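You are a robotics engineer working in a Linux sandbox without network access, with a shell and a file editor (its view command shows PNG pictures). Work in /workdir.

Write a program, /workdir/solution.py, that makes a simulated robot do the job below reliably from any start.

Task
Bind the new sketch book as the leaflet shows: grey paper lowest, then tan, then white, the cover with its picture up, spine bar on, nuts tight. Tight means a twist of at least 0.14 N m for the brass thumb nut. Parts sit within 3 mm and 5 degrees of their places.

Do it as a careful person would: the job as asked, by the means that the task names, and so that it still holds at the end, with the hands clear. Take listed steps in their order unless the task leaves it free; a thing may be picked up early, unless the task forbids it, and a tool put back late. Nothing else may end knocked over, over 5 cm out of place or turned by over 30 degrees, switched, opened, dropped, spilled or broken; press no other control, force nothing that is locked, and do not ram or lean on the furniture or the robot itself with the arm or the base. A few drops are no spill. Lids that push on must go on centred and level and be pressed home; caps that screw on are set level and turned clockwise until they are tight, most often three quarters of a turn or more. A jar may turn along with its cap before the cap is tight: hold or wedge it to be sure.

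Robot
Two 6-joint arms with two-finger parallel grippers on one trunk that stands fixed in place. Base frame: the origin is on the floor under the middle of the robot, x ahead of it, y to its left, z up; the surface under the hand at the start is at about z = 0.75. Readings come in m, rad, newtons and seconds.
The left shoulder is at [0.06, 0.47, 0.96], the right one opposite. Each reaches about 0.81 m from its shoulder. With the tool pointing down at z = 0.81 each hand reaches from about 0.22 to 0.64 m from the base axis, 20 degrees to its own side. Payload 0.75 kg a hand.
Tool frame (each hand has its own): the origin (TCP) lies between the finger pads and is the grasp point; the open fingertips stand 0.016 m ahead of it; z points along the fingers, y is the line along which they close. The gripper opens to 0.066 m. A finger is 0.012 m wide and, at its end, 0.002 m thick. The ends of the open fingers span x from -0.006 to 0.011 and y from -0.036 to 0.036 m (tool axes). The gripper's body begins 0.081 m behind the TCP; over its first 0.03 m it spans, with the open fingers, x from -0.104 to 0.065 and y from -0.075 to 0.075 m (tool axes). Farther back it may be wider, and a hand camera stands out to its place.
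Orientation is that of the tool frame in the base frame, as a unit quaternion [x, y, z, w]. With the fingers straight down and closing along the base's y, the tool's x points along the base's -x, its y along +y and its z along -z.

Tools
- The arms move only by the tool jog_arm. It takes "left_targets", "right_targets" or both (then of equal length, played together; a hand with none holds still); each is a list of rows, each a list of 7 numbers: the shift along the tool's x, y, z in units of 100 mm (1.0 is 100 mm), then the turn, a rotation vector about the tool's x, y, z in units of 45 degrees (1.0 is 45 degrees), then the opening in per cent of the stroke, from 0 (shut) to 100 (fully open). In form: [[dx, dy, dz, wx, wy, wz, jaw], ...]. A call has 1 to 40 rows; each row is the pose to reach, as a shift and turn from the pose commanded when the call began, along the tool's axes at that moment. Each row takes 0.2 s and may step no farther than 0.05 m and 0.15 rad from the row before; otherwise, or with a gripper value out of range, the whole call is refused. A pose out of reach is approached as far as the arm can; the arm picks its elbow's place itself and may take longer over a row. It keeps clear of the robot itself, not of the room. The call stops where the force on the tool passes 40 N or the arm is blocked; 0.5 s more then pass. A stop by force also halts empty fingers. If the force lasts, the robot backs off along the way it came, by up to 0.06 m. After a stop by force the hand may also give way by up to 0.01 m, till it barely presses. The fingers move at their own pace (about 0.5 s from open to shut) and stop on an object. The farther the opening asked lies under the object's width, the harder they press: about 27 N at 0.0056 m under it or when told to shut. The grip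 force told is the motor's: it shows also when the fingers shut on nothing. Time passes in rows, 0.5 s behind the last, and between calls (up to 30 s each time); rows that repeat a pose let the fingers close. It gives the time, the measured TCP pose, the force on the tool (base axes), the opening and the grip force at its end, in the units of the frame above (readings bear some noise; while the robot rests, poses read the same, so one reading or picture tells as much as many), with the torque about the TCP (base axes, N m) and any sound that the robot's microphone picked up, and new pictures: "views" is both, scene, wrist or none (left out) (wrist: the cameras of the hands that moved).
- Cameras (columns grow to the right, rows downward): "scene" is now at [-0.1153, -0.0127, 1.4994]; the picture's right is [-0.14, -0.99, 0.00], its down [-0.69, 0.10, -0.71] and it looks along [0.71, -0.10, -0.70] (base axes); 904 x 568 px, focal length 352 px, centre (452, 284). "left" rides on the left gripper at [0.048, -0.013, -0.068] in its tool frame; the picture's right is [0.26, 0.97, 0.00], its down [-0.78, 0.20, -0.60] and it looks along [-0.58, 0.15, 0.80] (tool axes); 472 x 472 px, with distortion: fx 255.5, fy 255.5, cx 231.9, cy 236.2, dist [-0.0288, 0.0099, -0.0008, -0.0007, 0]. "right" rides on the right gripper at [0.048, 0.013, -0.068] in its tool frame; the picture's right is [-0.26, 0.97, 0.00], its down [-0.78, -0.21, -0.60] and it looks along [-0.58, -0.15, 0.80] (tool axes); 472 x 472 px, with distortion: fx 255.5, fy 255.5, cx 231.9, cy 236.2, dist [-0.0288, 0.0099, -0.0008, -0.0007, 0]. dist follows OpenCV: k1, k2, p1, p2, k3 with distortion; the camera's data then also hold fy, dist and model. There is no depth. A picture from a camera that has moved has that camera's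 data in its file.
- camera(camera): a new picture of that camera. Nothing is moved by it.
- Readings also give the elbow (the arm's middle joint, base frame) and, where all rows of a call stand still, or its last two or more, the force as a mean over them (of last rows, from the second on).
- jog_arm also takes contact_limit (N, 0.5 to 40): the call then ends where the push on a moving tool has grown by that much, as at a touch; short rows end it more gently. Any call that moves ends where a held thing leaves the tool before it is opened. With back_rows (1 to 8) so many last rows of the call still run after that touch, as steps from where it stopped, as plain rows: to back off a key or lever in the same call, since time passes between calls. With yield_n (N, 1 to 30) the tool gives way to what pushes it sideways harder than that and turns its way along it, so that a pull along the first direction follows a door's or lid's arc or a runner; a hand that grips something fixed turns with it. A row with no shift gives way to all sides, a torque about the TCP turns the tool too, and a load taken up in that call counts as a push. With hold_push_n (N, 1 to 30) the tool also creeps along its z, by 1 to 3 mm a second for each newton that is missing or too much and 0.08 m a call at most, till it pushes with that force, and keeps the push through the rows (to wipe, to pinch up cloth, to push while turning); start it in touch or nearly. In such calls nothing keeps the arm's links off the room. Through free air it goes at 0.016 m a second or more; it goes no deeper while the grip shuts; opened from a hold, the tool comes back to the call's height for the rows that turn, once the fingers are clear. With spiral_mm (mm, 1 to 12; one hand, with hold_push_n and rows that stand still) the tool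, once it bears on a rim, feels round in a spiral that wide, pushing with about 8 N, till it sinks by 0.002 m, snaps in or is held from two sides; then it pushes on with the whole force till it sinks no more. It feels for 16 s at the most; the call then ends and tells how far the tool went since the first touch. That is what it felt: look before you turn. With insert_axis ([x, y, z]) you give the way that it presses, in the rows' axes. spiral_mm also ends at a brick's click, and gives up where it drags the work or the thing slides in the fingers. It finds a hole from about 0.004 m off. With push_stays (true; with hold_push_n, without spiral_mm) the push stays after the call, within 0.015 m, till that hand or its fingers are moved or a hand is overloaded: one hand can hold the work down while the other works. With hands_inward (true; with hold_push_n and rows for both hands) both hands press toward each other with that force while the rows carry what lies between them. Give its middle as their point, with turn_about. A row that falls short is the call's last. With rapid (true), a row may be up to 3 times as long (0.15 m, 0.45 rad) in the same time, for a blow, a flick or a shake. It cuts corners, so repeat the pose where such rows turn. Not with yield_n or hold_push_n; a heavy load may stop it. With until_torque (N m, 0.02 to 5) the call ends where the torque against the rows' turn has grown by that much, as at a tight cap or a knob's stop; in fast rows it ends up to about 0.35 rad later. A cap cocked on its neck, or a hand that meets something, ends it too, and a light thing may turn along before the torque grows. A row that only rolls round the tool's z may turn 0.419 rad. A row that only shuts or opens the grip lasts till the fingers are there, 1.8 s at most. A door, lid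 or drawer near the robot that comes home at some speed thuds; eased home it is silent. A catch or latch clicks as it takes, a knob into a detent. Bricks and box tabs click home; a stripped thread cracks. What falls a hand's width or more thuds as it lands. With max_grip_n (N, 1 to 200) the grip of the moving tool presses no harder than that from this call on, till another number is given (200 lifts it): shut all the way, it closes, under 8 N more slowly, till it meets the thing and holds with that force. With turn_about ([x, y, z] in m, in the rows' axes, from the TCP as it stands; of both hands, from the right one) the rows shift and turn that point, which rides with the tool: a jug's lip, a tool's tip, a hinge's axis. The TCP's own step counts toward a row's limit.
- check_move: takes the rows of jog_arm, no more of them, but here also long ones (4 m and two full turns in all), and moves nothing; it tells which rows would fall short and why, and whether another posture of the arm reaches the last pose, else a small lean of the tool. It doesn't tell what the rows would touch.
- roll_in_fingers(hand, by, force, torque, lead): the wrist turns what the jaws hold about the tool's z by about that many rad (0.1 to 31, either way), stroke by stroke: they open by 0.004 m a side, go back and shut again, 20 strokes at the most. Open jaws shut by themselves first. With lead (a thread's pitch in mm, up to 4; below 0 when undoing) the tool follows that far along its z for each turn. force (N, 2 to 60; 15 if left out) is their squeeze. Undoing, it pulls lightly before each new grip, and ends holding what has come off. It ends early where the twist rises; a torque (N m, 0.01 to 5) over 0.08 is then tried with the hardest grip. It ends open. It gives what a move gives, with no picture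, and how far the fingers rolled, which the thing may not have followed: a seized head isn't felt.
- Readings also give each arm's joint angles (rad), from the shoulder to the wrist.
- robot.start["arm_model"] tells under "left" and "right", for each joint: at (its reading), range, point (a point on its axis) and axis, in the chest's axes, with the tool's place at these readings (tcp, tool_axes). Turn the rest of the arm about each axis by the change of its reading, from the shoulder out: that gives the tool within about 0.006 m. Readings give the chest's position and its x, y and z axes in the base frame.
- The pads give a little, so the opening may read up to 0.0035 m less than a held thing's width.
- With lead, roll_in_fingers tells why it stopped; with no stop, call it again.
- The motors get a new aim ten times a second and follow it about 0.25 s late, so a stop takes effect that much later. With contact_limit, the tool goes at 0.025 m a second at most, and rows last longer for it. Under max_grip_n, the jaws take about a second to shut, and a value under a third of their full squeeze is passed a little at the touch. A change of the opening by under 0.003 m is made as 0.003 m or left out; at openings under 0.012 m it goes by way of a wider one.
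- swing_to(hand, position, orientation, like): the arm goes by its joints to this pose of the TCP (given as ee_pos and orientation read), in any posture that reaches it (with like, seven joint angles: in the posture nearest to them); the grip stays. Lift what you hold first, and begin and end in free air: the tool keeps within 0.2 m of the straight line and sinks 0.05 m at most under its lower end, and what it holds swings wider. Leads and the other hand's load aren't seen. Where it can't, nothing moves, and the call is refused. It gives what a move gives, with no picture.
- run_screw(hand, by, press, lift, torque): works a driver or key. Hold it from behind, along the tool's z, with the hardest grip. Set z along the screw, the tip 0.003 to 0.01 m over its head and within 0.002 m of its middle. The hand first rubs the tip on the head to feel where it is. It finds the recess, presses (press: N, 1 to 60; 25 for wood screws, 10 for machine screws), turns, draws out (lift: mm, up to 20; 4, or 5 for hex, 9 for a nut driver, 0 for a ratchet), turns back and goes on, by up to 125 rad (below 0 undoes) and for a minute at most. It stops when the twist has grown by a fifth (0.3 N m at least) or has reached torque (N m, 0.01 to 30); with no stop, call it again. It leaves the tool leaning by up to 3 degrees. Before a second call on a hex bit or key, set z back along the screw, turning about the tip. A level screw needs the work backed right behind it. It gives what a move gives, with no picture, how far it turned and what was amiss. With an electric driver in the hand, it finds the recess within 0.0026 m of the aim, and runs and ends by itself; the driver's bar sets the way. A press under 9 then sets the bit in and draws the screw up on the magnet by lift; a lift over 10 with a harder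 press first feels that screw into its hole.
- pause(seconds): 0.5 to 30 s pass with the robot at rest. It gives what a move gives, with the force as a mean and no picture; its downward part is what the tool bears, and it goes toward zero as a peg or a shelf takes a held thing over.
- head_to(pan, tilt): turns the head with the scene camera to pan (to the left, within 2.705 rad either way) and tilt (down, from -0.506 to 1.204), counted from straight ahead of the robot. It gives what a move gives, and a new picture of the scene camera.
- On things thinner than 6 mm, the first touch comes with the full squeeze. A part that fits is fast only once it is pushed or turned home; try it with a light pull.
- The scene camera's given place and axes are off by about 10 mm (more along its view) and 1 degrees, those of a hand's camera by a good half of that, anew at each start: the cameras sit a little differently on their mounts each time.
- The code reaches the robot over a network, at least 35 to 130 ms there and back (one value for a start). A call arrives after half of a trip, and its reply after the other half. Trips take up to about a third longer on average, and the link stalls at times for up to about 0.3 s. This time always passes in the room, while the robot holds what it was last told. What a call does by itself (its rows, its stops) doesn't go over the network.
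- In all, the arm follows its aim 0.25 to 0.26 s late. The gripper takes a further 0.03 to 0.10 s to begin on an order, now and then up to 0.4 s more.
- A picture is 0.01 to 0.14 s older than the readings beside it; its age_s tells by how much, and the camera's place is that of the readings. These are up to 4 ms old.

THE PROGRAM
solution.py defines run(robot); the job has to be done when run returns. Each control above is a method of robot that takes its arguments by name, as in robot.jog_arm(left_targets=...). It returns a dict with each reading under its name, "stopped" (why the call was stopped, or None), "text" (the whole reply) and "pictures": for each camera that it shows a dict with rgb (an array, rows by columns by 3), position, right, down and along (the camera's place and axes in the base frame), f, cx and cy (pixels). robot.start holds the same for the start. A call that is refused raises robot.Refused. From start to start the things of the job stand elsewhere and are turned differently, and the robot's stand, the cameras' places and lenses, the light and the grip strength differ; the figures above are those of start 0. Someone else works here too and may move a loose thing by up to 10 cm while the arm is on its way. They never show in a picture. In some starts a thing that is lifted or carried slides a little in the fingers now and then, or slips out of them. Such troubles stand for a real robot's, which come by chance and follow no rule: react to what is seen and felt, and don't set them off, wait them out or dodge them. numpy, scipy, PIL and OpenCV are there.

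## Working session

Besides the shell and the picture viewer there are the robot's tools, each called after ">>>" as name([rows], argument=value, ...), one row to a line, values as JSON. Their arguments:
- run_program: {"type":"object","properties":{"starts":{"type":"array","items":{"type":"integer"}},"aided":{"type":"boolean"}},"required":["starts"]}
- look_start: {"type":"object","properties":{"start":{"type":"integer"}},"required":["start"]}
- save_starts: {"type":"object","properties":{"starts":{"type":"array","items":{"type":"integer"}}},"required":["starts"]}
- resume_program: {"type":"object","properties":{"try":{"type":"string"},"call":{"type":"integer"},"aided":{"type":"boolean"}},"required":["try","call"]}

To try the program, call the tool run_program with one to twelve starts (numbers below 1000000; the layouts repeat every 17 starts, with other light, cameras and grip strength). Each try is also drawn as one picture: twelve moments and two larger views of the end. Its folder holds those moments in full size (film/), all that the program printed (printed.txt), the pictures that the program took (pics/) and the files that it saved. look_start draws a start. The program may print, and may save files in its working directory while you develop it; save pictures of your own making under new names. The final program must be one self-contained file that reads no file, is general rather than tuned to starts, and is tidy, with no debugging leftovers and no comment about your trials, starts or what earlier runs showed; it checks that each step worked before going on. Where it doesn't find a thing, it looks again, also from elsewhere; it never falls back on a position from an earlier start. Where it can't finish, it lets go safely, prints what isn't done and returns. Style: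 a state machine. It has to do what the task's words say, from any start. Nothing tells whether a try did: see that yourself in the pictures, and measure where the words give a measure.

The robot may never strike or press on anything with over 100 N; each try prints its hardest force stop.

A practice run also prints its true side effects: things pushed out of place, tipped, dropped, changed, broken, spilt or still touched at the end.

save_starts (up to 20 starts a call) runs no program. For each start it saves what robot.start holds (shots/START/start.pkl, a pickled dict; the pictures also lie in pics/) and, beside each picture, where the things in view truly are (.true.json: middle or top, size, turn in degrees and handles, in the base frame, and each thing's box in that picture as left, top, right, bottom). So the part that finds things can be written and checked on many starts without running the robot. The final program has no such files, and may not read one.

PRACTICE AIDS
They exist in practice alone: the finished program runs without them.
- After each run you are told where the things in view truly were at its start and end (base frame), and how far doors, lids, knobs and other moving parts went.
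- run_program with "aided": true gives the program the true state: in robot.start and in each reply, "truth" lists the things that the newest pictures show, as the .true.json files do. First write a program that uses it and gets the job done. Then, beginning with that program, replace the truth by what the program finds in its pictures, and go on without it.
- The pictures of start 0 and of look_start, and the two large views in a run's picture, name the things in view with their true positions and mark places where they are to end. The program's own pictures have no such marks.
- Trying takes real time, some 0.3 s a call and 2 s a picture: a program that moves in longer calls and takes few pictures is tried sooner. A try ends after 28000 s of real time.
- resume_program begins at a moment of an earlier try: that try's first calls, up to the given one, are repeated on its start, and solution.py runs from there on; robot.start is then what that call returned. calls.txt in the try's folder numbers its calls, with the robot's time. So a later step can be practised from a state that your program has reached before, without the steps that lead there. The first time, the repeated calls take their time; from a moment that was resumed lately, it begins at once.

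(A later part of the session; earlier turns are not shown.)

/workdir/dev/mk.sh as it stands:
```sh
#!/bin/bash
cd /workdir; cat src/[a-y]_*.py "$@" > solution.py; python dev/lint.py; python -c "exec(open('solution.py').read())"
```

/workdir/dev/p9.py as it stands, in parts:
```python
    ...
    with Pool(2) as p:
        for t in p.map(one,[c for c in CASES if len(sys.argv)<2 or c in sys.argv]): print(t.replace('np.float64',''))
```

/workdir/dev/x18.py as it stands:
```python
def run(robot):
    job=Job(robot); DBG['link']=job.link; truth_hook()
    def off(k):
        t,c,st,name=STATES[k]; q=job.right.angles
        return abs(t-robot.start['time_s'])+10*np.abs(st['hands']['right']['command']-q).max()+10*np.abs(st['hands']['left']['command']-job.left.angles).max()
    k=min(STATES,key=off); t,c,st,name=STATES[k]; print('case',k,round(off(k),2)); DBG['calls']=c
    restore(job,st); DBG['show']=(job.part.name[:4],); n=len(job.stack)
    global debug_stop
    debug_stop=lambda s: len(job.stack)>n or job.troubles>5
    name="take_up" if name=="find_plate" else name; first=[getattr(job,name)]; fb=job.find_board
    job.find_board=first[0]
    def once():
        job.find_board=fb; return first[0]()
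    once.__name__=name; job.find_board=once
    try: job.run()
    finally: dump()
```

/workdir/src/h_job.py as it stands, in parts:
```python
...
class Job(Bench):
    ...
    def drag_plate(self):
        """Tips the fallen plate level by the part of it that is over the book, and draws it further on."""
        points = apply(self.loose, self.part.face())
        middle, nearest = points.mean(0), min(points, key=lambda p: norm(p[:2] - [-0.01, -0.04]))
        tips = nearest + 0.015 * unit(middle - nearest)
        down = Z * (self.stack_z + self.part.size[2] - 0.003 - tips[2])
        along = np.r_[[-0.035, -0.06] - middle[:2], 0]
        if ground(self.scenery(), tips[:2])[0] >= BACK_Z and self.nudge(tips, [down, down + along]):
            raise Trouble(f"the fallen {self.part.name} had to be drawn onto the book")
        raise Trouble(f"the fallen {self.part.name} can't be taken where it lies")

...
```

>>> resume_program(try="076_start11", call=94, aided=true)

```text
start 11: the program ran to its end; ended at 278 s after 83 calls; force stops 0; side effects: none; picture: runs/082_start11/film.png
truly, at the start (base frame, m): back cover with posts middle [0.425, 0.055, 0.804], turned -90.0 degrees; grey paper block middle [0.415, -0.195, 0.86], turned 159.0 degrees; tan paper block middle [0.415, -0.285, 0.86], turned 137.0 degrees; white paper block middle [0.415, -0.15, 0.86], turned 145.0 degrees; front cover with daisies middle [0.415, -0.238, 0.863], turned 90.0 degrees; spine bar middle [0.415, 0.23, 0.776], turned -90.0 degrees; brass thumb nut middle [0.353, 0.359, 0.769], turned 59.0 degrees; brass thumb nut middle [0.497, 0.192, 0.769], turned -27.0 degrees; brass thumb nut middle [0.456, 0.358, 0.769], turned -6.0 degrees; binding drawing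 board middle [0.515, 0.02, 0.773], turned -90.0 degrees; leaflet middle [0.672, 0.02, 0.895], turned -90.0 degrees
truly, at the end (base frame, m): back cover with posts middle [0.424, 0.055, 0.804], turned -90.0 degrees; grey paper block middle [0.425, 0.057, 0.792], turned -90.0 degrees; tan paper block middle [0.422, 0.057, 0.797], turned -91.0 degrees; white paper block middle [0.415, -0.15, 0.86], turned 175.0 degrees; front cover with daisies middle [0.415, -0.238, 0.863], turned 90.0 degrees; spine bar middle [0.415, 0.23, 0.776], turned -90.0 degrees; brass thumb nut middle [0.353, 0.359, 0.769], turned 59.0 degrees; brass thumb nut middle [0.497, 0.192, 0.769], turned -27.0 degrees; brass thumb nut middle [0.456, 0.358, 0.769], turned -6.0 degrees; binding drawing board middle [0.515, 0.02, 0.773], turned -90.0 degrees; leaflet middle [0.672, 0.02, 0.895], turned -90.0 degrees
case 076_start11 0.39
drag_plate: the fallen tan paper had to be drawn onto the book
```

```bash
cd /workdir; for r in 079_start117 082_start11; do echo "#### $r"; grep -v "^    fit" runs/$r/log.txt | grep -v "holes\|colour\|posts" | sed 's/np.float64//g' | cut -c1-170 | head -75; done
```

```text
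#### 079_start117
[55 85s] == take_up
[55 85s] == check_part
[57 88s]      truth grey[0.342, -0.224, 0.837] y-97.0 t40
[57 88s] seated [-0.5 0.8 0.2 | 0.4 -0.1 -0.0] 0.57
[60 91s]      truth grey[0.342, -0.224, 0.837] y-97.0 t40
[60 91s] seated [-0.5 1.4 4.9 | 2.5 0.7 -1.0] 0.62
[64 95s]      truth grey[0.342, -0.224, 0.837] y-97.0 t40
[64 95s] seated [-0.8 0.9 1.1 | 0.4 -0.1 0.1] 0.57
[64 95s] == find_plate
[65 98s] route [ 0.4 -0.3  2.  -0.   1.5  0.4] [ 0.6 -0.2  1.8 -0.   1.5  0.6] [ 0.8 -0.1  1.7 -0.   1.5  0.7] room 40 scatter 0.00
[67 100s]      truth grey[0.342, -0.224, 0.837] y-97.0 t40
[67 100s] route [ 0.8 -0.1  1.7 -0.   1.5  0.7] [ 0.7 -0.1  1.8 -0.   1.5  0.2] [ 0.7 -0.2  1.9 -0.   1.5 -0.3] room 40 scatter 0.00
[69 102s]      truth grey[0.342, -0.224, 0.837] y-97.0 t40
[69 102s] fallen [(0.3), (0.3), (0.3), (0.33), (0.4), (0.4), (0.4), (0.47)]
[69 102s] fallen [(0.28), (0.35), (0.82), (0.82), (0.85), (0.85), (0.85), (0.86)]
[69 102s] lies [-83.4 -129.0 75.4 | -32.2 -23.6 0.7]
[69 102s] == scoop_plate
[69 102s] scoop 26 [  47. -164.] 15 pitch 0 [0.  0.2 2.8 1.8 1.1 1.1]
[69 102s] route [ 0.7 -0.2  1.9 -0.   1.5 -0.3] [ 0.2 -0.5  2.3  0.2  1.3  0.9] [-0.2 -0.3  2.7  1.3  1.2  1.8] room 36 scatter 0.26
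[72 126s] scoop 26 [  27. -164.] 15 pitch 5 [0.1 0.1 2.7 1.8 1.  1.3]
[72 126s] scoop 26 [  47. -164.] 15 pitch 5 [0.1 0.1 2.8 1.9 1.  1.2]
[72 126s] scoop 26 [  50. -164.] 0 pitch 5 [0.1 0.1 2.6 1.4 1.  1.6]
[72 126s] route [-0.2 -0.3  2.7  1.4  1.2  1.8] [-0.1 -0.3  2.6  1.2  1.2  1.9] [-0.1 -0.3  2.5  1.   1.2  2.1] room 24 scatter 0.00
[76 129s]      truth grey[0.342, -0.224, 0.837] y-97.0 t40
[78 131s]      truth grey[0.342, -0.224, 0.837] y-97.0 t40
[80 134s] width 0.0048
[81 137s] width 0.0042
[81 137s] == raise_plate
[81 137s] route [ 0.1 -0.3  2.5  1.1  1.1  2.2] [ 0.1 -0.   1.8  0.8  1.1  1.3] [ 0.2  0.3  1.6  0.9  1.2 -0.2] room 26 scatter 0.20
[83 147s] == bring_plate
[84 147s]      truth grey[0.428, -0.152, 0.923] y-93.0 t140
[84 147s] book [0.2 -0.1 0.0 | 0.0 0.0 0.1] 0.83
[85 147s]      truth grey[0.428, -0.152, 0.923] y-93.0 t140
[85 147s] in hand [6.7 0.5 0.7 | -0.0 -0.2 -2.6] 0.79 [  50.3 -162.4    1.6]
[85 147s] == regrip_plate
[86 151s] route [ 0.2  0.3  1.6  0.9  1.2 -0.2] [0.4 0.3 1.5 0.3 1.5 0. ] [ 0.7  0.3  1.4 -0.   1.5 -0. ] room 15 scatter 0.10
[89 160s] standing [-1.6 0.1 -2.8 | -0.1 -0.5 -0.6] [ 0.65  0.33  1.52 -0.04  1.36 -0.04] [3.4, 2.2, 7.2]
[94 169s] width 0.0042 32.9 [-0.0 1.0 0.5 | -0.5 -0.4 0.1]
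[95 172s] == raise_plate
[95 172s] route [ 0.6 -0.4  2.7 -0.1 -0.3 -0. ] [ 0.8 -0.1  2.6  0.4 -0.5  0.2] [ 1.   0.1  2.4  0.8 -0.8  0.4] room 24 scatter 0.00
[97 177s] == bring_plate
[98 177s]      truth grey[0.429, -0.154, 0.927] y-90.0 t141
[98 177s] book [0.2 -0.1 0.0 | 0.0 0.0 0.1] 0.77
[99 177s]      truth grey[0.429, -0.154, 0.927] y-90.0 t141
[99 177s] in hand [2.5 -1.7 2.9 | 0.6 -0.3 0.1] 0.94 [ -51.7 -123.     2.3]
[100 181s] == thread_part
[102 181s] tilt -11 1
[103 181s]      truth grey[0.424, -0.116, 0.872] y-90.0 t165
[105 183s]      truth grey[0.427, -0.091, 0.843] y-90.0 t169
[107 184s]      truth grey[0.427, -0.09, 0.843] y-90.0 t169
[109 185s]      truth grey[0.426, -0.09, 0.843] y-90.0 t169
[111 186s]      truth grey[0.425, -0.09, 0.839] y-90.0 t169
[113 187s]      truth grey[0.425, -0.091, 0.834] y-90.0 t169
[115 188s]      truth grey[0.425, -0.091, 0.831] y-90.0 t169
[115 188s] == release_plate
[118 195s] == check_part
[119 195s]      truth grey[0.422, -0.093, 0.794] y-91.0 t178
[119 195s] seated [-0.9 -0.2 2.6 | -0.0 2.1 -1.1] 0.86
[119 195s] == wipe_plate
[122 203s]      truth grey[0.422, -0.093, 0.794] y-91.0 t178
[125 207s] TROUBLE the grey paper had to be wiped into its place
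[125 207s] == recover
[125 207s] == take_up
[125 207s] == check_part
[128 213s]      truth grey[0.425, -0.094, 0.792] y-90.0 t180
[128 213s] seated [-0.9 -1.0 0.7 | 0.4 0.2 -0.2] 0.88
#### 082_start11
[94 141s] == take_up
[94 141s] == check_part
[96 144s]      truth tan [0.339, -0.038, 0.791] y-101.0 t16
[96 144s] seated [-0.3 -0.9 -4.6 | 0.2 0.1 -0.1] 0.57
[99 147s]      truth tan [0.339, -0.038, 0.791] y-101.0 t16
[99 147s] seated [-0.5 -0.2 -2.2 | -1.0 -1.0 -0.9] 0.36
[102 150s]      truth tan [0.339, -0.038, 0.791] y-101.0 t16
[102 150s] seated [-0.2 -1.1 -4.5 | 0.1 0.1 0.0] 0.71
[102 150s] == find_plate
[103 154s] route [ 0.9 -0.1  1.7 -0.   1.5  0.8] [ 0.9  0.1  1.5 -0.   1.5  0.9] [ 1.   0.3  1.2 -0.   1.6  1. ] room 40 scatter 0.00
[105 155s]      truth tan [0.339, -0.038, 0.791] y-101.0 t16
[105 155s] route [ 1.   0.3  1.2 -0.   1.6  1. ] [ 1.   0.2  1.4 -0.   1.6  0.5] [ 1.   0.1  1.5 -0.   1.5  0.1] room 40 scatter 0.00
[107 158s]      truth tan [0.339, -0.038, 0.791] y-101.0 t16
[107 158s] fallen [(0.43), (0.46), (0.46), (0.53), (0.94), (0.96), (0.97), (0.97)]
[107 158s] lies [-86.1 -93.3 28.9 | 4.8 -16.1 -11.4]
[107 158s] == scoop_plate
[107 158s] == drag_plate
[110 169s]      truth tan [0.339, -0.038, 0.791] y-101.0 t16
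[114 177s] TROUBLE the fallen tan paper had to be drawn onto the book
[114 177s] == recover
[114 177s] == take_up
[114 177s] == check_part
[117 185s]      truth tan [0.381, -0.006, 0.797] y-104.0 t0
[117 185s] seated [0.3 0.6 -0.9 | 0.8 -1.6 0.4] 0.58
[120 188s]      truth tan [0.381, -0.006, 0.797] y-104.0 t0
[120 188s] seated [-0.9 0.7 -0.3 | -0.5 0.3 -0.3] 0.4
[123 190s]      truth tan [0.381, -0.006, 0.797] y-104.0 t0
[123 190s] seated [-0.2 -0.8 -4.6 | 0.2 0.1 0.1] 0.51
[123 190s] == find_plate
[124 195s] route [ 1.   0.1  1.5 -0.   1.5  0.1] [ 1.   0.2  1.3 -0.   1.6  0.6] [ 1.   0.3  1.2 -0.   1.6  1. ] room 40 scatter 0.00
[126 197s]      truth tan [0.381, -0.006, 0.797] y-104.0 t0
[126 197s] route [ 1.   0.3  1.2 -0.   1.6  1. ] [ 1.   0.2  1.3 -0.   1.6  0.6] [ 1.   0.1  1.5 -0.   1.5  0.1] room 40 scatter 0.00
[128 199s]      truth tan [0.381, -0.006, 0.797] y-104.0 t0
[128 199s] fallen [(0.32), (0.49), (0.52), (0.54), (0.93), (0.94), (0.95), (0.96)]
[128 199s] lies [-43.6 -61.5 33.8 | 0.3 -0.5 -14.1]
[128 199s] == scoop_plate
[128 199s] scoop 28 [-60. -11.] -45 pitch 45 [ 1.3  0.8  1.4  2.  -0.6  0. ]
[128 199s] route [ 1.   0.2  1.4 -0.   1.5  0.1] [ 1.1  0.4  1.5  1.1  0.4 -0.1] [ 1.3  0.6  1.5  2.2 -0.7 -0.2] room 40 scatter 0.00
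[132 213s]      truth tan [0.381, -0.006, 0.797] y-104.0 t0
[134 214s]      truth tan [0.381, -0.006, 0.797] y-104.0 t0
[136 217s] width 0.0101
[137 221s] width 0.0045
[137 221s] == raise_plate
[137 221s] route [ 1.3  0.6  1.3  2.4 -0.7 -0.4] [ 1.2  0.6  1.5  1.8 -0.6 -0.2] [ 1.2  0.6  1.7  1.2 -0.5  0.1] room 28 scatter 0.00
[139 226s] == bring_plate
[140 226s]      truth tan [0.437, -0.005, 0.922] y-88.0 t39
[140 226s] book [-0.3 -0.8 0.0 | 0.0 -0.0 -0.1] 0.76
[141 226s]      truth tan [0.437, -0.005, 0.922] y-88.0 t40
[141 226s] in hand [10.1 -0.4 -0.4 | 0.5 -0.0 1.5] 0.81 [-70.2  -9.    3.1]
[141 226s] == regrip_plate
[142 231s] route [ 1.2  0.6  1.7  1.2 -0.5  0.1] [ 1.2  0.4  2.3  0.4 -0.7  0.2] [ 1.   0.2  2.6  0.  -0.5 -0.1] room 23 scatter 0.27
[144 240s]    SHORT ["right hand out of reach, approached as far as the arm can: row 6 (row 6: the arm would meet the robot's body; short by 0.008 m and 0.0 rad)"]
[145 240s]    SHORT ["right hand out of reach, approached as far as the arm can: row 1 (row 1: the arm would meet the robot's body; short by 0.009 m and 0.0 rad)"]
[145 240s] standing [-6.4 -1.6 -6.5 | -0.5 0.1 0.2] [ 0.94  0.34  2.58 -0.01 -0.6  -0.03] [-2.3, -4.4, 5.5]
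[149 248s] width 0.0042 32.4 [1.3 0.2 -0.2 | -0.4 0.3 -0.1]
[150 250s] == raise_plate
[150 250s] route [ 0.9 -0.2  2.6 -0.  -0.3  0. ] [ 1.1  0.1  2.3  0.6 -0.4  0.1] [ 1.2  0.4  1.9  1.3 -0.9  0.1] room 24 scatter 0.10
[152 261s] == bring_plate
[153 261s]      truth tan [0.427, -0.005, 0.926] y-87.0 t40
[153 261s] book [-0.3 -0.7 0.0 | -0.0 -0.0 -0.1] 0.76
[154 261s]      truth tan [0.427, -0.005, 0.926] y-87.0 t40
[154 261s] in hand [-3.6 -0.5 -1.3 | -0.2 -0.2 2.3] 0.87 [ -51.5 -121.4    3.9]
[155 264s] == thread_part
[158 264s] tilt -12 2
[159 264s]      truth tan [0.425, 0.029, 0.87] y-90.0 t15
[161 266s]      truth tan [0.426, 0.059, 0.847] y-90.0 t12
[163 267s]      truth tan [0.426, 0.06, 0.845] y-90.0 t12
[165 268s]      truth tan [0.425, 0.059, 0.839] y-90.0 t12
[167 269s]      truth tan [0.425, 0.06, 0.836] y-89.0 t12
[169 270s]      truth tan [0.426, 0.06, 0.835] y-90.0 t12
[171 271s]      truth tan [0.426, 0.06, 0.834] y-90.0 t11
[173 272s]      truth tan [0.425, 0.059, 0.831] y-90.0 t13
[173 272s] == release_plate
[176 278s] == check_part
[177 278s]      truth tan [0.422, 0.057, 0.797] y-91.0 t0
```

>>> resume_program(try="071_start0", call=60, aided=true)

```text
start 0: the program ran to its end; ended at 176 s after 57 calls; force stops 0; side effects: none; picture: runs/083_start0/film.png
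truly, at the start (base frame, m): back cover with posts middle [0.475, -0.045, 0.804], turned -90.0 degrees; grey paper block middle [0.465, -0.295, 0.86], turned 161.0 degrees; tan paper block middle [0.465, -0.385, 0.86], turned 139.0 degrees; white paper block middle [0.465, -0.25, 0.86], turned 147.0 degrees; front cover with daisies middle [0.465, -0.338, 0.863], turned 90.0 degrees; spine bar middle [0.465, 0.13, 0.776], turned -90.0 degrees; brass thumb nut middle [0.543, 0.226, 0.769], turned 48.0 degrees; brass thumb nut middle [0.502, 0.076, 0.769], turned -131.0 degrees; brass thumb nut middle [0.317, 0.269, 0.769], turned 124.0 degrees; binding drawing board middle [0.565, -0.08, 0.773], turned -90.0 degrees; leaflet middle [0.722, -0.08, 0.895], turned -90.0 degrees
truly, at the end (base frame, m): back cover with posts middle [0.475, -0.045, 0.804], turned -90.0 degrees; grey paper block middle [0.474, -0.043, 0.792], turned -90.0 degrees; tan paper block middle [0.472, -0.043, 0.797], turned -91.0 degrees; white paper block middle [0.465, -0.253, 0.861], turned -90.0 degrees; front cover with daisies middle [0.465, -0.338, 0.863], turned 90.0 degrees; spine bar middle [0.466, 0.13, 0.776], turned -90.0 degrees; brass thumb nut middle [0.544, 0.226, 0.769], turned 48.0 degrees; brass thumb nut middle [0.503, 0.076, 0.769], turned -131.0 degrees; brass thumb nut middle [0.318, 0.27, 0.769], turned 124.0 degrees; binding drawing board middle [0.566, -0.08, 0.773], turned -90.0 degrees; leaflet middle [0.722, -0.08, 0.895], turned -90.0 degrees
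case 071_start0 0.45
```

>>> resume_program(try="071_start3", call=109, aided=true)

```text
start 3: the program ran to its end; ended at 395 s after 144 calls; force stops 0; side effects: none; picture: runs/084_start3/film.png
truly, at the start (base frame, m): back cover with posts middle [0.475, 0.055, 0.804], turned -90.0 degrees; grey paper block middle [0.465, -0.195, 0.86], turned 164.0 degrees; tan paper block middle [0.465, -0.285, 0.86], turned 144.0 degrees; white paper block middle [0.465, -0.15, 0.86], turned 151.0 degrees; front cover with daisies middle [0.465, -0.238, 0.863], turned 90.0 degrees; spine bar middle [0.465, 0.23, 0.776], turned -90.0 degrees; brass thumb nut middle [0.35, 0.334, 0.769], turned -21.0 degrees; brass thumb nut middle [0.342, 0.218, 0.769], turned -161.0 degrees; brass thumb nut middle [0.311, 0.311, 0.769], turned -99.0 degrees; binding drawing board middle [0.565, 0.02, 0.773], turned -90.0 degrees; leaflet middle [0.722, 0.02, 0.895], turned -90.0 degrees
truly, at the end (base frame, m): back cover with posts middle [0.476, 0.055, 0.804], turned -89.0 degrees; grey paper block middle [0.475, 0.056, 0.792], turned -89.0 degrees; tan paper block middle [0.477, 0.057, 0.797], turned -89.0 degrees; white paper block middle [0.476, 0.057, 0.802], turned -89.0 degrees; front cover with daisies middle [0.475, 0.054, 0.806], turned -89.0 degrees; spine bar middle [0.465, 0.23, 0.776], turned -90.0 degrees; brass thumb nut middle [0.35, 0.334, 0.769], turned -21.0 degrees; brass thumb nut middle [0.342, 0.218, 0.769], turned -161.0 degrees; brass thumb nut middle [0.311, 0.311, 0.769], turned -99.0 degrees; binding drawing board middle [0.565, 0.02, 0.773], turned -90.0 degrees; leaflet middle [0.722, 0.02, 0.895], turned -90.0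 degrees
case 071_start3 0.33
drag_plate: the fallen front cover had to be drawn onto the book
scoop_plate: the fallen front cover isn't between the fingers
```

>>> resume_program(try="071_start4", call=118, aided=true)

```text
start 4: the program ran to its end; ended at 300 s after 118 calls; force stops 0; side effects: none; picture: runs/085_start4/film.png
truly, at the start (base frame, m): back cover with posts middle [0.475, 0.005, 0.804], turned -90.0 degrees; grey paper block middle [0.465, -0.245, 0.86], turned -122.0 degrees; tan paper block middle [0.465, -0.335, 0.86], turned -113.0 degrees; white paper block middle [0.465, -0.2, 0.86], turned -116.0 degrees; front cover with daisies middle [0.465, -0.288, 0.863], turned 90.0 degrees; spine bar middle [0.465, 0.18, 0.776], turned -90.0 degrees; brass thumb nut middle [0.296, 0.127, 0.759], turned -132.0 degrees; brass thumb nut middle [0.552, 0.381, 0.756], turned -78.0 degrees; brass thumb nut middle [0.459, 0.352, 0.756], turned 2.0 degrees; daisy card set middle [0.59, -0.707, 0.759], turned -93.0 degrees; red paint tin middle [0.69, -0.707, 0.76], turned -87.0 degrees
truly, at the end (base frame, m): back cover with posts middle [0.476, 0.006, 0.804], turned -90.0 degrees; grey paper block middle [0.475, 0.007, 0.792], turned -90.0 degrees; tan paper block middle [0.474, 0.008, 0.797], turned -91.0 degrees; white paper block middle [0.474, 0.008, 0.802], turned -91.0 degrees; front cover with daisies middle [0.475, 0.005, 0.806], turned -90.0 degrees; spine bar middle [0.465, 0.18, 0.776], turned -90.0 degrees; brass thumb nut middle [0.296, 0.127, 0.759], turned -132.0 degrees; brass thumb nut middle [0.552, 0.381, 0.756], turned -78.0 degrees; brass thumb nut middle [0.459, 0.352, 0.756], turned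 2.0 degrees; binding drawing board middle [0.565, -0.03, 0.773], turned -90.0 degrees; leaflet middle [0.722, -0.03, 0.895], turned -90.0 degrees
case 071_start4 0.23
```

>>> resume_program(try="071_start7", call=37, aided=true)

```text
start 7: the program ran to its end; ended at 201 s after 78 calls; force stops 0; side effects: none; picture: runs/086_start7/film.png
truly, at the start (base frame, m): back cover with posts middle [0.475, 0.055, 0.804], turned -90.0 degrees; grey paper block middle [0.465, -0.195, 0.86], turned 164.0 degrees; tan paper block middle [0.465, -0.285, 0.86], turned 144.0 degrees; white paper block middle [0.465, -0.15, 0.86], turned 151.0 degrees; front cover with daisies middle [0.465, -0.238, 0.863], turned 90.0 degrees; spine bar middle [0.465, 0.23, 0.776], turned -90.0 degrees; brass thumb nut middle [0.334, 0.353, 0.769], turned -82.0 degrees; brass thumb nut middle [0.355, 0.175, 0.769], turned -92.0 degrees; brass thumb nut middle [0.34, 0.287, 0.769], turned 83.0 degrees; daisy card set middle [0.59, -0.657, 0.759], turned -93.0 degrees; red paint tin middle [0.69, -0.657, 0.76], turned -87.0 degrees
truly, at the end (base frame, m): back cover with posts middle [0.475, 0.054, 0.804], turned -90.0 degrees; grey paper block middle [0.405, -0.042, 0.791], turned 111.0 degrees; tan paper block middle [0.465, -0.285, 0.86], turned -169.0 degrees; white paper block middle [0.465, -0.15, 0.86], turned -176.0 degrees; front cover with daisies middle [0.465, -0.238, 0.863], turned 90.0 degrees; spine bar middle [0.465, 0.23, 0.776], turned -90.0 degrees; brass thumb nut middle [0.334, 0.353, 0.769], turned -82.0 degrees; brass thumb nut middle [0.355, 0.175, 0.769], turned -92.0 degrees; brass thumb nut middle [0.34, 0.287, 0.769],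 turned 83.0 degrees; binding drawing board middle [0.565, 0.02, 0.773], turned -90.0 degrees
case 071_start7 0.35
drag_plate: the fallen grey paper can't be taken where it lies
drag_plate: the fallen grey paper can't be taken where it lies
drag_plate: the fallen grey paper can't be taken where it lies
drag_plate: the fallen grey paper can't be taken where it lies
drag_plate: the fallen grey paper can't be taken where it lies
drag_plate: the fallen grey paper can't be taken where it lies
```

>>> resume_program(try="071_start8", call=33, aided=true)

```text
start 8: the program ran to its end; ended at 140 s after 51 calls; force stops 0; side effects: none; picture: runs/087_start8/film.png
truly, at the start (base frame, m): back cover with posts middle [0.475, 0.005, 0.804], turned -90.0 degrees; grey paper block middle [0.465, -0.245, 0.86], turned 162.0 degrees; tan paper block middle [0.465, -0.335, 0.86], turned 140.0 degrees; white paper block middle [0.465, -0.2, 0.86], turned 148.0 degrees; front cover with daisies middle [0.465, -0.288, 0.863], turned 90.0 degrees; spine bar middle [0.465, 0.18, 0.776], turned -90.0 degrees; brass thumb nut middle [0.416, 0.314, 0.769], turned 146.0 degrees; brass thumb nut middle [0.334, 0.082, 0.769], turned 30.0 degrees; brass thumb nut middle [0.581, 0.276, 0.769], turned 149.0 degrees; binding drawing board middle [0.565, -0.03, 0.773], turned -90.0 degrees; daisy card set middle [0.59, -0.707, 0.759], turned -93.0 degrees; leaflet middle [0.722, -0.03, 0.895], turned -90.0 degrees
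truly, at the end (base frame, m): back cover with posts middle [0.474, 0.002, 0.804], turned -90.0 degrees; grey paper block middle [0.473, 0.003, 0.792], turned -91.0 degrees; tan paper block middle [0.465, -0.335, 0.86], turned -169.0 degrees; white paper block middle [0.465, -0.203, 0.861], turned -90.0 degrees; front cover with daisies middle [0.465, -0.288, 0.863], turned 90.0 degrees; spine bar middle [0.465, 0.18, 0.776], turned -90.0 degrees; brass thumb nut middle [0.416, 0.314, 0.769], turned 146.0 degrees; brass thumb nut middle [0.334, 0.082, 0.769], turned 30.0 degrees; brass thumb nut middle [0.581, 0.276, 0.769], turned 149.0 degrees; binding drawing board middle [0.565, -0.03, 0.773], turned -90.0 degrees; leaflet middle [0.722, -0.03, 0.895], turned -90.0 degrees
case 071_start8 0.31
```

>>> resume_program(try="071_start9", call=128, aided=true)

```text
start 9: the program ran to its end; ended at 256 s after 56 calls; force stops 0; side effects: none; picture: runs/088_start9/film.png
truly, at the start (base frame, m): back cover with posts middle [0.425, -0.045, 0.804], turned -90.0 degrees; grey paper block middle [0.415, -0.295, 0.86], turned 163.0 degrees; tan paper block middle [0.415, -0.385, 0.86], turned 139.0 degrees; white paper block middle [0.415, -0.25, 0.86], turned 147.0 degrees; front cover with daisies middle [0.415, -0.338, 0.863], turned 90.0 degrees; spine bar middle [0.415, 0.13, 0.776], turned -90.0 degrees; brass thumb nut middle [0.519, 0.258, 0.769], turned 148.0 degrees; brass thumb nut middle [0.529, 0.031, 0.769], turned -48.0 degrees; brass thumb nut middle [0.335, 0.058, 0.769], turned 4.0 degrees; binding drawing board middle [0.515, -0.08, 0.773], turned -90.0 degrees; leaflet middle [0.672, -0.08, 0.895], turned -90.0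 degrees
truly, at the end (base frame, m): back cover with posts middle [0.425, -0.045, 0.804], turned -90.0 degrees; grey paper block middle [0.424, -0.043, 0.792], turned -90.0 degrees; tan paper block middle [0.426, -0.043, 0.797], turned -90.0 degrees; white paper block middle [0.423, -0.042, 0.802], turned -91.0 degrees; front cover with daisies middle [0.424, -0.046, 0.806], turned -90.0 degrees; spine bar middle [0.415, 0.13, 0.776], turned -90.0 degrees; brass thumb nut middle [0.519, 0.258, 0.769], turned 148.0 degrees; brass thumb nut middle [0.529, 0.031, 0.769], turned -48.0 degrees; brass thumb nut middle [0.335, 0.058, 0.769], turned 4.0 degrees; binding drawing board middle [0.515, -0.08, 0.773], turned -90.0 degrees; leaflet middle [0.672, -0.08, 0.895], turned -90.0 degrees
case 071_start9 0.56
```

```bash
cd /workdir && for r in 084_start3 085_start4 086_start7; do echo "#### $r"; grep -v "^    fit" runs/$r/log.txt | grep  "==\|lies\|scoop\|width\|TROUBLE\|SHORT\|picture\|in hand\|SOUND\|STOP" | grep -v "== recover\|== take_up" | sed 's/np.float64//g' | cut -c1-130 | head -48; done; grep "holes" runs/085_start4/log.txt | cut -c1-150 | awk 'NR%3==1'
```

```text
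#### 084_start3
[109 156s] == check_part
[117 163s] == find_plate
[123 172s] picture 52.160656 52.599247
[123 172s] picture 55.727455 56.147175
[123 172s] lies [-102.6 -112.1 26.6 | -163.6 -47.9 -32.6]
[123 172s] == scoop_plate
[123 172s] == drag_plate
[132 194s] TROUBLE the fallen front cover had to be drawn onto the book
[132 194s] == check_part
[141 204s] == find_plate
[146 213s] picture 37.6466 37.37687
[146 213s] picture 47.796944 47.15084
[146 213s] lies [-56.6 -66.7 42.6 | -175.8 -37.9 0.1]
[146 213s] == scoop_plate
[146 213s] scoop 51 [-62. -15.] -45 pitch 30 [ 1.2  0.8  1.6  1.9 -1.2 -2.5]
[154 232s] width 0.0094
[155 236s] width 0.0047
[155 236s] TROUBLE the fallen front cover isn't between the fingers
[157 239s] == check_part
[165 249s] == find_plate
[170 265s] picture 41.911 41.207973
[170 265s] picture 38.9574 39.88393
[170 265s] lies [-56.7 -64.2 42.6 | -169.4 -60.6 0.1]
[170 265s] == scoop_plate
[170 265s] scoop 51 [-60. -39.] -75 pitch 25 [ 1.1  0.7  2.   0.8 -0.8 -2. ]
[179 283s] width 0.0074
[180 286s] width 0.002
[180 286s] == raise_plate
[183 295s] == bring_plate
[185 295s] in hand [-2.7 2.9 0.6 | 0.2 0.2 2.8] 0.74 [-59.  -39.    0.8]
[185 295s] == regrip_plate
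[193 320s] width 0.0027 4.1 [-1.3 0.2 0.4 | -0.2 0.2 0.1]
[194 322s] == raise_plate
[196 332s] == bring_plate
[198 332s] in hand [-25.5 -7.2 -9.5 | -4.7 1.6 -0.6] 0.46 [  -3.8 -120.4    1.3]
[198 332s] in hand [-1.2 -27.9 -0.7 | 0.1 0.7 22.5] 0.84 [-65.  -80.4   1.9]
[198 332s] == regrip_plate
[207 351s] width 0.002 32.9 [-1.8 0.1 0.1 | 0.1 -0.1 -0.3]
[208 353s] == raise_plate
[210 362s] == bring_plate
[212 362s] in hand [2.4 -2.1 -1.1 | -0.5 0.0 -0.2] 0.74 [ -32.6 -125.6    1.5]
[213 366s] == thread_part
[249 388s] == release_plate
[252 395s] == check_part
[253 395s] picture 178.87181 50.48459
#### 085_start4
[118 163s] == check_part
[125 169s] == find_plate
[130 177s] picture 57.969776 59.25286
[130 177s] picture 59.45617 61.665596
[130 177s] lies [-102.3 -140.1 24.3 | -167.1 -48.5 -30.0]
[130 177s] == scoop_plate
[130 177s] scoop 43 [  28. -168.] 0 pitch 40 [ 1.3  1.1  0.9 -0.9  1.6  1. ]
[139 193s] width 0.0161
[140 199s] width 0.0019
[140 199s] == raise_plate
[142 209s] == bring_plate
[144 209s] in hand [-21.3 1.3 -1.0 | -0.1 0.2 6.8] 0.74 [  28.5 -173.9    2.3]
[144 209s] == regrip_plate
[154 233s] width 0.0019 30.1 [0.9 -0.6 0.1 | -0.3 -0.0 0.4]
[155 235s] == raise_plate
[157 244s] == bring_plate
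[159 244s] in hand [0.5 -0.4 1.7 | 0.2 -0.2 -0.0] 0.68 [ -32.3 -124.7   -0.2]
[160 248s] == thread_part
[232 292s] == release_plate
[235 300s] == check_part
[236 300s] picture 146.52367 39.826275
#### 086_start7
[37 59s] == check_part
[44 65s] == find_plate
[49 73s] lies [-70.2 -96.7 29.7 | 32.8 6.3 -156.0]
[49 73s] == scoop_plate
[49 73s] == drag_plate
[49 73s] TROUBLE the fallen grey paper can't be taken where it lies
[49 73s] == check_part
[57 89s] == find_plate
[62 98s] lies [-70.2 -96.8 29.7 | 32.7 6.4 -156.0]
[62 98s] == scoop_plate
[62 98s] == drag_plate
[62 98s] TROUBLE the fallen grey paper can't be taken where it lies
[62 98s] == check_part
[70 115s] == find_plate
[75 124s] lies [-70.2 -96.7 29.7 | 32.5 6.1 -156.1]
[75 124s] == scoop_plate
[75 124s] == drag_plate
[75 124s] TROUBLE the fallen grey paper can't be taken where it lies
[75 124s] == check_part
[83 140s] == find_plate
[88 150s] lies [-70.2 -96.7 29.7 | 32.8 6.2 -156.1]
[88 150s] == scoop_plate
[88 150s] == drag_plate
[88 150s] TROUBLE the fallen grey paper can't be taken where it lies
[88 150s] == check_part
[97 167s] == find_plate
[102 176s] lies [-70.3 -96.9 29.8 | 32.8 6.3 -156.0]
[102 176s] == scoop_plate
[102 176s] == drag_plate
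[102 176s] TROUBLE the fallen grey paper can't be taken where it lies
[102 176s] == check_part
[110 191s] == find_plate
[115 201s] lies [-70.2 -96.8 29.5 | 33.0 6.3 -156.0]
[115 201s] == scoop_plate
[115 201s] == drag_plate
[115 201s] TROUBLE the fallen grey paper can't be taken where it lies
[162 248s] holes [[-0.0, -28.9, 23.4], [-0.1, -29.1, 22.8], [-0.1, -29.2, 22.2]] aim 5.0 aside [0. 0. 0.] [-2.6, -5.9, 3.0]
[168 252s] holes [[-0.8, -0.1, -1.0], [-0.8, -0.0, -0.8], [-0.8, -0.0, -0.5]] aim -2.3 aside [0. 0. 0.] [-2.5, -2.2, 2.9]
[174 256s] holes [[0.1, 0.2, 0.8], [0.1, 0.3, 0.5], [0.1, 0.4, 0.2]] aim 1.0 aside [ 0.1 -0.8  0. ] [3.3, 6.4, -7.3]
[180 260s] holes [[1.4, 2.2, 1.2], [1.4, 2.2, 0.9], [1.4, 2.1, 0.6]] aim 4.0 aside [-1.1 -0.2  0. ] [2.8, 4.5, -8.0]
[186 264s] holes [[-2.8, 0.1, -0.1], [-2.8, 0.3, -0.1], [-2.8, 0.5, -0.0]] aim 1.0 aside [-1.1 -0.2  0. ] [3.3, 5.8, -5.3]
[192 267s] holes [[-1.5, -0.3, -0.5], [-1.5, -0.2, -0.5], [-1.5, -0.1, -0.5]] aim 1.0 aside [-1.1 -0.2  0. ] [-1.9, -3.4, 3.5]
[198 271s] holes [[1.7, -0.7, -1.3], [1.7, -0.8, -1.5], [1.7, -1.0, -1.6]] aim -5.6 aside [ 1.  -0.6  0. ] [-7.4, -9.1, 6.1]
[204 275s] holes [[1.3, -0.1, -1.5], [1.3, -0.2, -1.3], [1.3, -0.3, -1.0]] aim -5.9 aside [-0.6 -1.2  0. ] [-0.1, -0.8, -4.1]
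[210 279s] holes [[0.3, -0.2, -1.7], [0.3, -0.6, -2.2], [0.3, -1.0, -2.6]] aim 4.0 aside [-1.5  0.6  0. ] [3.2, 1.6, 1.8]
[216 283s] holes [[-1.6, -0.0, 1.1], [-1.6, 0.1, 1.2], [-1.6, 0.1, 1.4]] aim 1.0 aside [-1.5  0.6  0. ] [2.4, 4.9, -6.9]
[222 286s] holes [[0.5, -2.3, -1.6], [0.5, -2.0, -1.7], [0.5, -1.8, -1.8]] aim 2.6 aside [ 0.8 -1.6  0. ] [-2.6, -4.5, 3.2]
[228 290s] holes [[2.2, -1.4, -2.8], [2.2, -1.4, -2.6], [2.2, -1.4, -2.5]] aim -7.5 aside [ 0.8 -1.6  0. ] [-5.5, -8.3, -0.3]
```

```bash
cd /workdir && sed -i 's/tips\[:2\])\[0\] >= BACK_Z and/tips[:2])[0] > BACK_Z \/ 2 and/' src/h_job.py && grep -n "BACK_Z / 2" src/h_job.py && sed -i 's/job.troubles>5/job.troubles>3/' dev/x18.py && dev/mk.sh dev/z_debug.py dev/st.py dev/x18.py
cat > dev/fl.sh <<'EOF'
#!/bin/bash
for r in "$@"; do d=$(ls -d /workdir/runs/$r* | head -1); echo "#### $d"; grep -v "^    fit" $d/log.txt | grep  "==\|lies\|scoop\|width\|TROUBLE\|SHORT\|in hand\|SOUND\|STOP" | grep -v "== recover\|== take_up\|== scoop\|== check_part" | sed 's/np.float64//g' | cut -c1-130 | head -${N:-30}; done
EOF
chmod +x dev/fl.sh
```

```text
492:        if ground(self.scenery(), tips[:2])[0] > BACK_Z / 2 and self.nudge(tips, [down, down + along]):
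```

>>> resume_program(try="071_start7", call=37, aided=true)

```text
start 7: the program ran to its end; ended at 214 s after 77 calls; force stops 0; side effects: sb grey is still touched; picture: runs/089_start7/film.png
truly, at the start (base frame, m): back cover with posts middle [0.475, 0.055, 0.804], turned -90.0 degrees; grey paper block middle [0.465, -0.195, 0.86], turned 164.0 degrees; tan paper block middle [0.465, -0.285, 0.86], turned 144.0 degrees; white paper block middle [0.465, -0.15, 0.86], turned 151.0 degrees; front cover with daisies middle [0.465, -0.238, 0.863], turned 90.0 degrees; spine bar middle [0.465, 0.23, 0.776], turned -90.0 degrees; brass thumb nut middle [0.334, 0.353, 0.769], turned -82.0 degrees; brass thumb nut middle [0.355, 0.175, 0.769], turned -92.0 degrees; brass thumb nut middle [0.34, 0.287, 0.769], turned 83.0 degrees; daisy card set middle [0.59, -0.657, 0.759], turned -93.0 degrees; red paint tin middle [0.69, -0.657, 0.76], turned -87.0 degrees
truly, at the end (base frame, m): back cover with posts middle [0.475, 0.044, 0.804], turned -90.0 degrees; grey paper block middle [0.488, -0.013, 0.928], turned -60.0 degrees; tan paper block middle [0.465, -0.285, 0.86], turned -167.0 degrees; white paper block middle [0.465, -0.15, 0.86], turned -175.0 degrees; front cover with daisies middle [0.465, -0.238, 0.863], turned 90.0 degrees; spine bar middle [0.465, 0.23, 0.776], turned -90.0 degrees; brass thumb nut middle [0.334, 0.353, 0.769], turned -82.0 degrees; brass thumb nut middle [0.355, 0.175, 0.769], turned -92.0 degrees; brass thumb nut middle [0.34, 0.287, 0.769], turned 83.0 degrees; binding drawing board middle [0.565, 0.02, 0.773], turned -90.0 degrees; leaflet middle [0.722, 0.02, 0.895], turned -90.0 degrees
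case 071_start7 0.35
drag_plate: the fallen grey paper had to be drawn onto the book
bring_plate: the grey paper isn't seen in the hand
bring_plate: the grey paper isn't seen in the hand
bring_plate: the grey paper isn't seen in the hand
```

>>> resume_program(try="071_start11", call=35, aided=true)

```text
start 11: the program ran to its end; ended at 220 s after 76 calls; force stops 0; side effects: sb grey is still touched; picture: runs/090_start11/film.png
truly, at the start (base frame, m): back cover with posts middle [0.425, 0.055, 0.804], turned -90.0 degrees; grey paper block middle [0.415, -0.195, 0.86], turned 159.0 degrees; tan paper block middle [0.415, -0.285, 0.86], turned 137.0 degrees; white paper block middle [0.415, -0.15, 0.86], turned 145.0 degrees; front cover with daisies middle [0.415, -0.238, 0.863], turned 90.0 degrees; spine bar middle [0.415, 0.23, 0.776], turned -90.0 degrees; brass thumb nut middle [0.353, 0.359, 0.769], turned 59.0 degrees; brass thumb nut middle [0.497, 0.192, 0.769], turned -27.0 degrees; brass thumb nut middle [0.456, 0.358, 0.769], turned -6.0 degrees; binding drawing board middle [0.515, 0.02, 0.773], turned -90.0 degrees; leaflet middle [0.672, 0.02, 0.895], turned -90.0 degrees
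truly, at the end (base frame, m): back cover with posts middle [0.425, 0.056, 0.804], turned -90.0 degrees; grey paper block middle [0.425, -0.005, 0.923], turned -90.0 degrees; tan paper block middle [0.415, -0.285, 0.86], turned 161.0 degrees; white paper block middle [0.417, -0.15, 0.86], turned 4.0 degrees; front cover with daisies middle [0.415, -0.238, 0.863], turned 90.0 degrees; spine bar middle [0.415, 0.23, 0.776], turned -90.0 degrees; brass thumb nut middle [0.353, 0.359, 0.769], turned 59.0 degrees; brass thumb nut middle [0.497, 0.192, 0.769], turned -27.0 degrees; brass thumb nut middle [0.456, 0.358, 0.769], turned -6.0 degrees; binding drawing board middle [0.515, 0.02, 0.773], turned -90.0 degrees; leaflet middle [0.672, 0.02, 0.895], turned -90.0 degrees
case 071_start11 0.56
drag_plate: the fallen grey paper had to be drawn onto the book
drag_plate: the fallen grey paper had to be drawn onto the book
regrip_plate: the right arm has no posture for where it is to go
regrip_plate: the right arm has no posture for where it is to go
```

>>> resume_program(try="071_start5", call=57, aided=true)

```text
start 5: the program ran to its end; ended at 208 s after 70 calls; force stops 0; side effects: none; picture: runs/091_start5/film.png
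truly, at the start (base frame, m): back cover with posts middle [0.475, 0.055, 0.804], turned -90.0 degrees; grey paper block middle [0.465, -0.195, 0.86], turned 166.0 degrees; tan paper block middle [0.465, -0.285, 0.86], turned 138.0 degrees; white paper block middle [0.465, -0.15, 0.86], turned 147.0 degrees; front cover with daisies middle [0.465, -0.238, 0.863], turned 90.0 degrees; spine bar middle [0.465, 0.23, 0.776], turned -90.0 degrees; brass thumb nut middle [0.463, 0.436, 0.756], turned -9.0 degrees; brass thumb nut middle [0.321, 0.406, 0.756], turned -98.0 degrees; brass thumb nut middle [0.635, 0.312, 0.769], turned 170.0 degrees; daisy card set middle [0.59, -0.657, 0.759], turned -93.0 degrees; binding drawing board middle [0.565, 0.02, 0.773], turned -90.0 degrees; red paint tin middle [0.69, -0.657, 0.76], turned -87.0 degrees
truly, at the end (base frame, m): back cover with posts middle [0.475, 0.055, 0.804], turned -91.0 degrees; grey paper block middle [0.475, 0.058, 0.792], turned -90.0 degrees; tan paper block middle [0.473, 0.057, 0.797], turned -92.0 degrees; white paper block middle [0.465, -0.15, 0.86], turned -178.0 degrees; front cover with daisies middle [0.465, -0.238, 0.863], turned 90.0 degrees; spine bar middle [0.465, 0.23, 0.776], turned -90.0 degrees; brass thumb nut middle [0.463, 0.436, 0.756], turned -9.0 degrees; brass thumb nut middle [0.321, 0.406, 0.756], turned -98.0 degrees; brass thumb nut middle [0.635, 0.312, 0.769], turned 170.0 degrees; binding drawing board middle [0.565, 0.02, 0.773], turned -90.0 degrees; leaflet middle [0.722, 0.02, 0.895], turned -90.0 degrees
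case 071_start5 0.31
```

>>> resume_program(try="071_start2", call=92, aided=true)

```text
start 2: the program ran to its end; ended at 230 s after 59 calls; force stops 0; side effects: none; picture: runs/092_start2/film.png
truly, at the start (base frame, m): back cover with posts middle [0.525, 0.005, 0.804], turned -90.0 degrees; grey paper block middle [0.515, -0.245, 0.86], turned 165.0 degrees; tan paper block middle [0.515, -0.335, 0.86], turned 140.0 degrees; white paper block middle [0.515, -0.2, 0.86], turned 149.0 degrees; front cover with daisies middle [0.515, -0.288, 0.863], turned 90.0 degrees; spine bar middle [0.515, 0.18, 0.776], turned -90.0 degrees; brass thumb nut middle [0.56, 0.352, 0.756], turned 87.0 degrees; brass thumb nut middle [0.664, 0.227, 0.769], turned 48.0 degrees; brass thumb nut middle [0.408, 0.152, 0.769], turned 110.0 degrees; binding drawing board middle [0.615, -0.03, 0.773], turned -90.0 degrees; daisy card set middle [0.64, -0.707, 0.759], turned -93.0 degrees
truly, at the end (base frame, m): back cover with posts middle [0.525, 0.005, 0.804], turned -90.0 degrees; grey paper block middle [0.523, 0.007, 0.792], turned -91.0 degrees; tan paper block middle [0.524, 0.008, 0.797], turned -91.0 degrees; white paper block middle [0.523, 0.007, 0.802], turned -91.0 degrees; front cover with daisies middle [0.515, -0.288, 0.863], turned 90.0 degrees; spine bar middle [0.515, 0.18, 0.776], turned -90.0 degrees; brass thumb nut middle [0.56, 0.352, 0.756], turned 87.0 degrees; brass thumb nut middle [0.664, 0.227, 0.769], turned 48.0 degrees; brass thumb nut middle [0.408, 0.152, 0.769], turned 110.0 degrees; binding drawing board middle [0.615, -0.03, 0.773], turned -90.0 degrees; leaflet middle [0.772, -0.03, 0.895], turned -90.0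 degrees
case 071_start2 0.42
```

>>> resume_program(try="071_start10", call=122, aided=true)

```text
start 10: the program ran to its end; ended at 269 s after 60 calls; force stops 0; side effects: sb front is still touched; picture: runs/093_start10/film.png
truly, at the start (base frame, m): back cover with posts middle [0.425, 0.005, 0.804], turned -90.0 degrees; grey paper block middle [0.415, -0.245, 0.86], turned 161.0 degrees; tan paper block middle [0.415, -0.335, 0.86], turned 138.0 degrees; white paper block middle [0.415, -0.2, 0.86], turned 146.0 degrees; front cover with daisies middle [0.415, -0.288, 0.863], turned 90.0 degrees; spine bar middle [0.415, 0.18, 0.776], turned -90.0 degrees; brass thumb nut middle [0.331, 0.315, 0.769], turned -77.0 degrees; brass thumb nut middle [0.49, 0.364, 0.756], turned -13.0 degrees; brass thumb nut middle [0.557, 0.277, 0.769], turned 32.0 degrees; binding drawing board middle [0.515, -0.03, 0.773], turned -90.0 degrees; leaflet middle [0.672, -0.03, 0.895], turned -90.0 degrees
truly, at the end (base frame, m): back cover with posts middle [0.424, 0.006, 0.804], turned -90.0 degrees; grey paper block middle [0.424, 0.007, 0.792], turned -90.0 degrees; tan paper block middle [0.427, 0.008, 0.797], turned -89.0 degrees; white paper block middle [0.423, 0.008, 0.802], turned -91.0 degrees; front cover with daisies middle [0.425, -0.056, 0.926], turned -90.0 degrees; spine bar middle [0.415, 0.18, 0.776], turned -90.0 degrees; brass thumb nut middle [0.331, 0.315, 0.769], turned -77.0 degrees; brass thumb nut middle [0.49, 0.364, 0.756], turned -13.0 degrees; brass thumb nut middle [0.557, 0.277, 0.769], turned 32.0 degrees; binding drawing board middle [0.515, -0.03, 0.773], turned -90.0 degrees; leaflet middle [0.672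, -0.03, 0.895], turned -90.0 degrees
case 071_start10 0.35
regrip_plate: the right arm has no posture for where it is to go
regrip_plate: the right arm has no posture for where it is to go
regrip_plate: the right arm has no posture for where it is to go
regrip_plate: the right arm has no posture for where it is to go
```

```bash
cd /workdir && N=26 dev/fl.sh 089 090 093; grep "truth" runs/089_start7/log.txt | tail -12 | cut -c1-100 | uniq -f3
```

```text
#### /workdir/runs/089_start7
[44 65s] == find_plate
[49 73s] lies [-70.2 -96.8 29.8 | 32.8 6.5 -156.0]
[49 73s] == drag_plate
[56 92s] TROUBLE the fallen grey paper had to be drawn onto the book
[66 103s] == find_plate
[71 112s] lies [-40.8 -63.0 33.5 | 2.2 7.5 -162.1]
[71 112s] scoop 43 [-60. -51.] -45 pitch 30 [ 1.2  0.9  1.3  2.1 -1.3 -2.4]
[80 133s] width 0.0082
[81 137s] width 0.0043
[81 137s] == raise_plate
[84 147s] == bring_plate
[86 147s] in hand [0.1 -1.5 -0.6 | -0.1 -0.4 2.7] 0.74 [-62.2 -47.    3.5]
[86 147s] == regrip_plate
[95 173s] width 0.0048 5.9 [1.7 -0.8 -0.5 | 0.1 0.2 -0.2]
[96 175s] == raise_plate
[98 185s] == bring_plate
[100 185s] in hand [-20.1 -6.2 -12.9 | -4.9 4.3 0.7] 0.39 [ -32.6 -117.8    2.2]
[100 185s] in hand [-20.1 -6.2 -12.9 | -4.9 4.3 0.7] 0.39 [ -32.6 -117.8    2.2]
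[100 185s] TROUBLE the grey paper isn't seen in the hand
[101 189s] == raise_plate
[104 198s] == bring_plate
[106 198s] in hand [24.2 -1.5 -8.8 | -2.5 1.8 0.6] 0.32 [ -76.4 -121.7    2.7]
[106 198s] in hand [-20.8 -4.2 -16.0 | -7.1 2.8 -1.2] 0.39 [ -28.  -121.2    1.5]
[106 198s] TROUBLE the grey paper isn't seen in the hand
[107 203s] == raise_plate
[112 213s] == bring_plate
#### /workdir/runs/090_start11
[42 63s] == find_plate
[47 71s] lies [-126.3 -125.6 18.2 | 2.2 -18.4 -14.0]
[47 71s] == drag_plate
[53 93s] TROUBLE the fallen grey paper had to be drawn onto the book
[62 102s] == find_plate
[67 111s] lies [-105.7 -98.5 22.8 | 8.2 -8.6 -20.7]
[67 111s] == drag_plate
[73 133s] TROUBLE the fallen grey paper had to be drawn onto the book
[82 142s] == find_plate
[87 151s] lies [-41.6 -62.4 32.3 | 1.7 1.0 -23.5]
[87 151s] scoop 35 [  50. -164.] 0 pitch 30 [ 1.   0.6  2.3 -0.3 -0.8 -1.5]
[89 164s] scoop 35 [  47. -164.] 15 pitch 35 [ 1.1  0.5  2.3  0.2 -0.6 -1.7]
[89 164s] scoop 35 [  50. -164.] 0 pitch 35 [ 1.   0.5  2.3 -0.3 -0.7 -1.4]
[89 164s] scoop 35 [  47. -164.] 15 pitch 40 [ 1.1  0.5  2.2  0.3 -0.5 -1.7]
[97 174s] width 0.0185
[99 189s] width 0.0042
[99 189s] == raise_plate
[102 203s] == bring_plate
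[104 203s] in hand [44.6 9.8 -1.2 | -0.1 -0.1 -15.9] 0.81 [  50.4 -166.7    3.5]
[104 203s] == regrip_plate
[105 209s] TROUBLE the right arm has no posture for where it is to go
[106 210s] == raise_plate
[108 215s] == bring_plate
[110 215s] in hand [0.2 -0.7 1.0 | -0.0 -0.3 -0.1] 0.89 [  50.3 -165.9    2.3]
[110 215s] == regrip_plate
[111 220s] TROUBLE the right arm has no posture for where it is to go
#### /workdir/runs/093_start10
[129 160s] == find_plate
[134 167s] lies [-43.9 -61.9 43.0 | -179.6 3.2 0.0]
[134 167s] scoop 36 [-62. -55.] -45 pitch 40 [ 1.3  0.9  1.2 -0.7  1.6  0.7]
[142 180s] width 0.0079
[143 184s] width 0.002
[143 184s] == raise_plate
[146 197s] == bring_plate
[148 197s] in hand [3.4 0.2 -1.9 | -0.2 0.1 2.0] 0.73 [-67.2 -53.3   3.1]
[148 197s] == regrip_plate
[156 217s] width 0.002 31.1 [0.9 -0.8 -0.6 | -0.1 0.2 0.1]
[157 220s] == raise_plate
[160 229s] == bring_plate
[162 229s] in hand [-25.2 -7.4 -8.2 | -4.9 1.8 -0.8] 0.5 [  -5.7 -118.5   -1.4]
[162 229s] in hand [6.4 -35.5 -4.1 | -0.0 0.7 30.5] 0.81 [-79.1 -57.8   4. ]
[162 229s] == regrip_plate
[163 236s] TROUBLE the right arm has no posture for where it is to go
[164 237s] == raise_plate
[167 243s] == bring_plate
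[169 243s] in hand [1.5 0.7 0.8 | -0.2 0.6 0.1] 0.75 [-80.7 -58.4   2.1]
[169 243s] == regrip_plate
[170 248s] TROUBLE the right arm has no posture for where it is to go
[171 249s] == raise_plate
[173 254s] == bring_plate
[175 254s] in hand [-0.8 0.9 1.0 | 0.1 0.3 0.0] 0.72 [-79.9 -59.3   0.8]
[175 254s] == regrip_plate
[176 259s] TROUBLE the right arm has no posture for where it is to go
[69 109s]      truth grey[0.435, -0.007, 0.795] y108.0 t175
[85 147s]      truth grey[0.479, -0.005, 0.922] y-87.0 t40
[86 147s]      truth grey[0.479, -0.005, 0.923] y-87.0 t40
[99 185s]      truth grey[0.489, -0.014, 0.93] y-60.0 t40
[105 198s]      truth grey[0.486, -0.013, 0.931] y-60.0 t41
[106 198s]      truth grey[0.485, -0.013, 0.931] y-60.0 t41
[113 213s]      truth grey[0.488, -0.013, 0.928] y-60.0 t41
```

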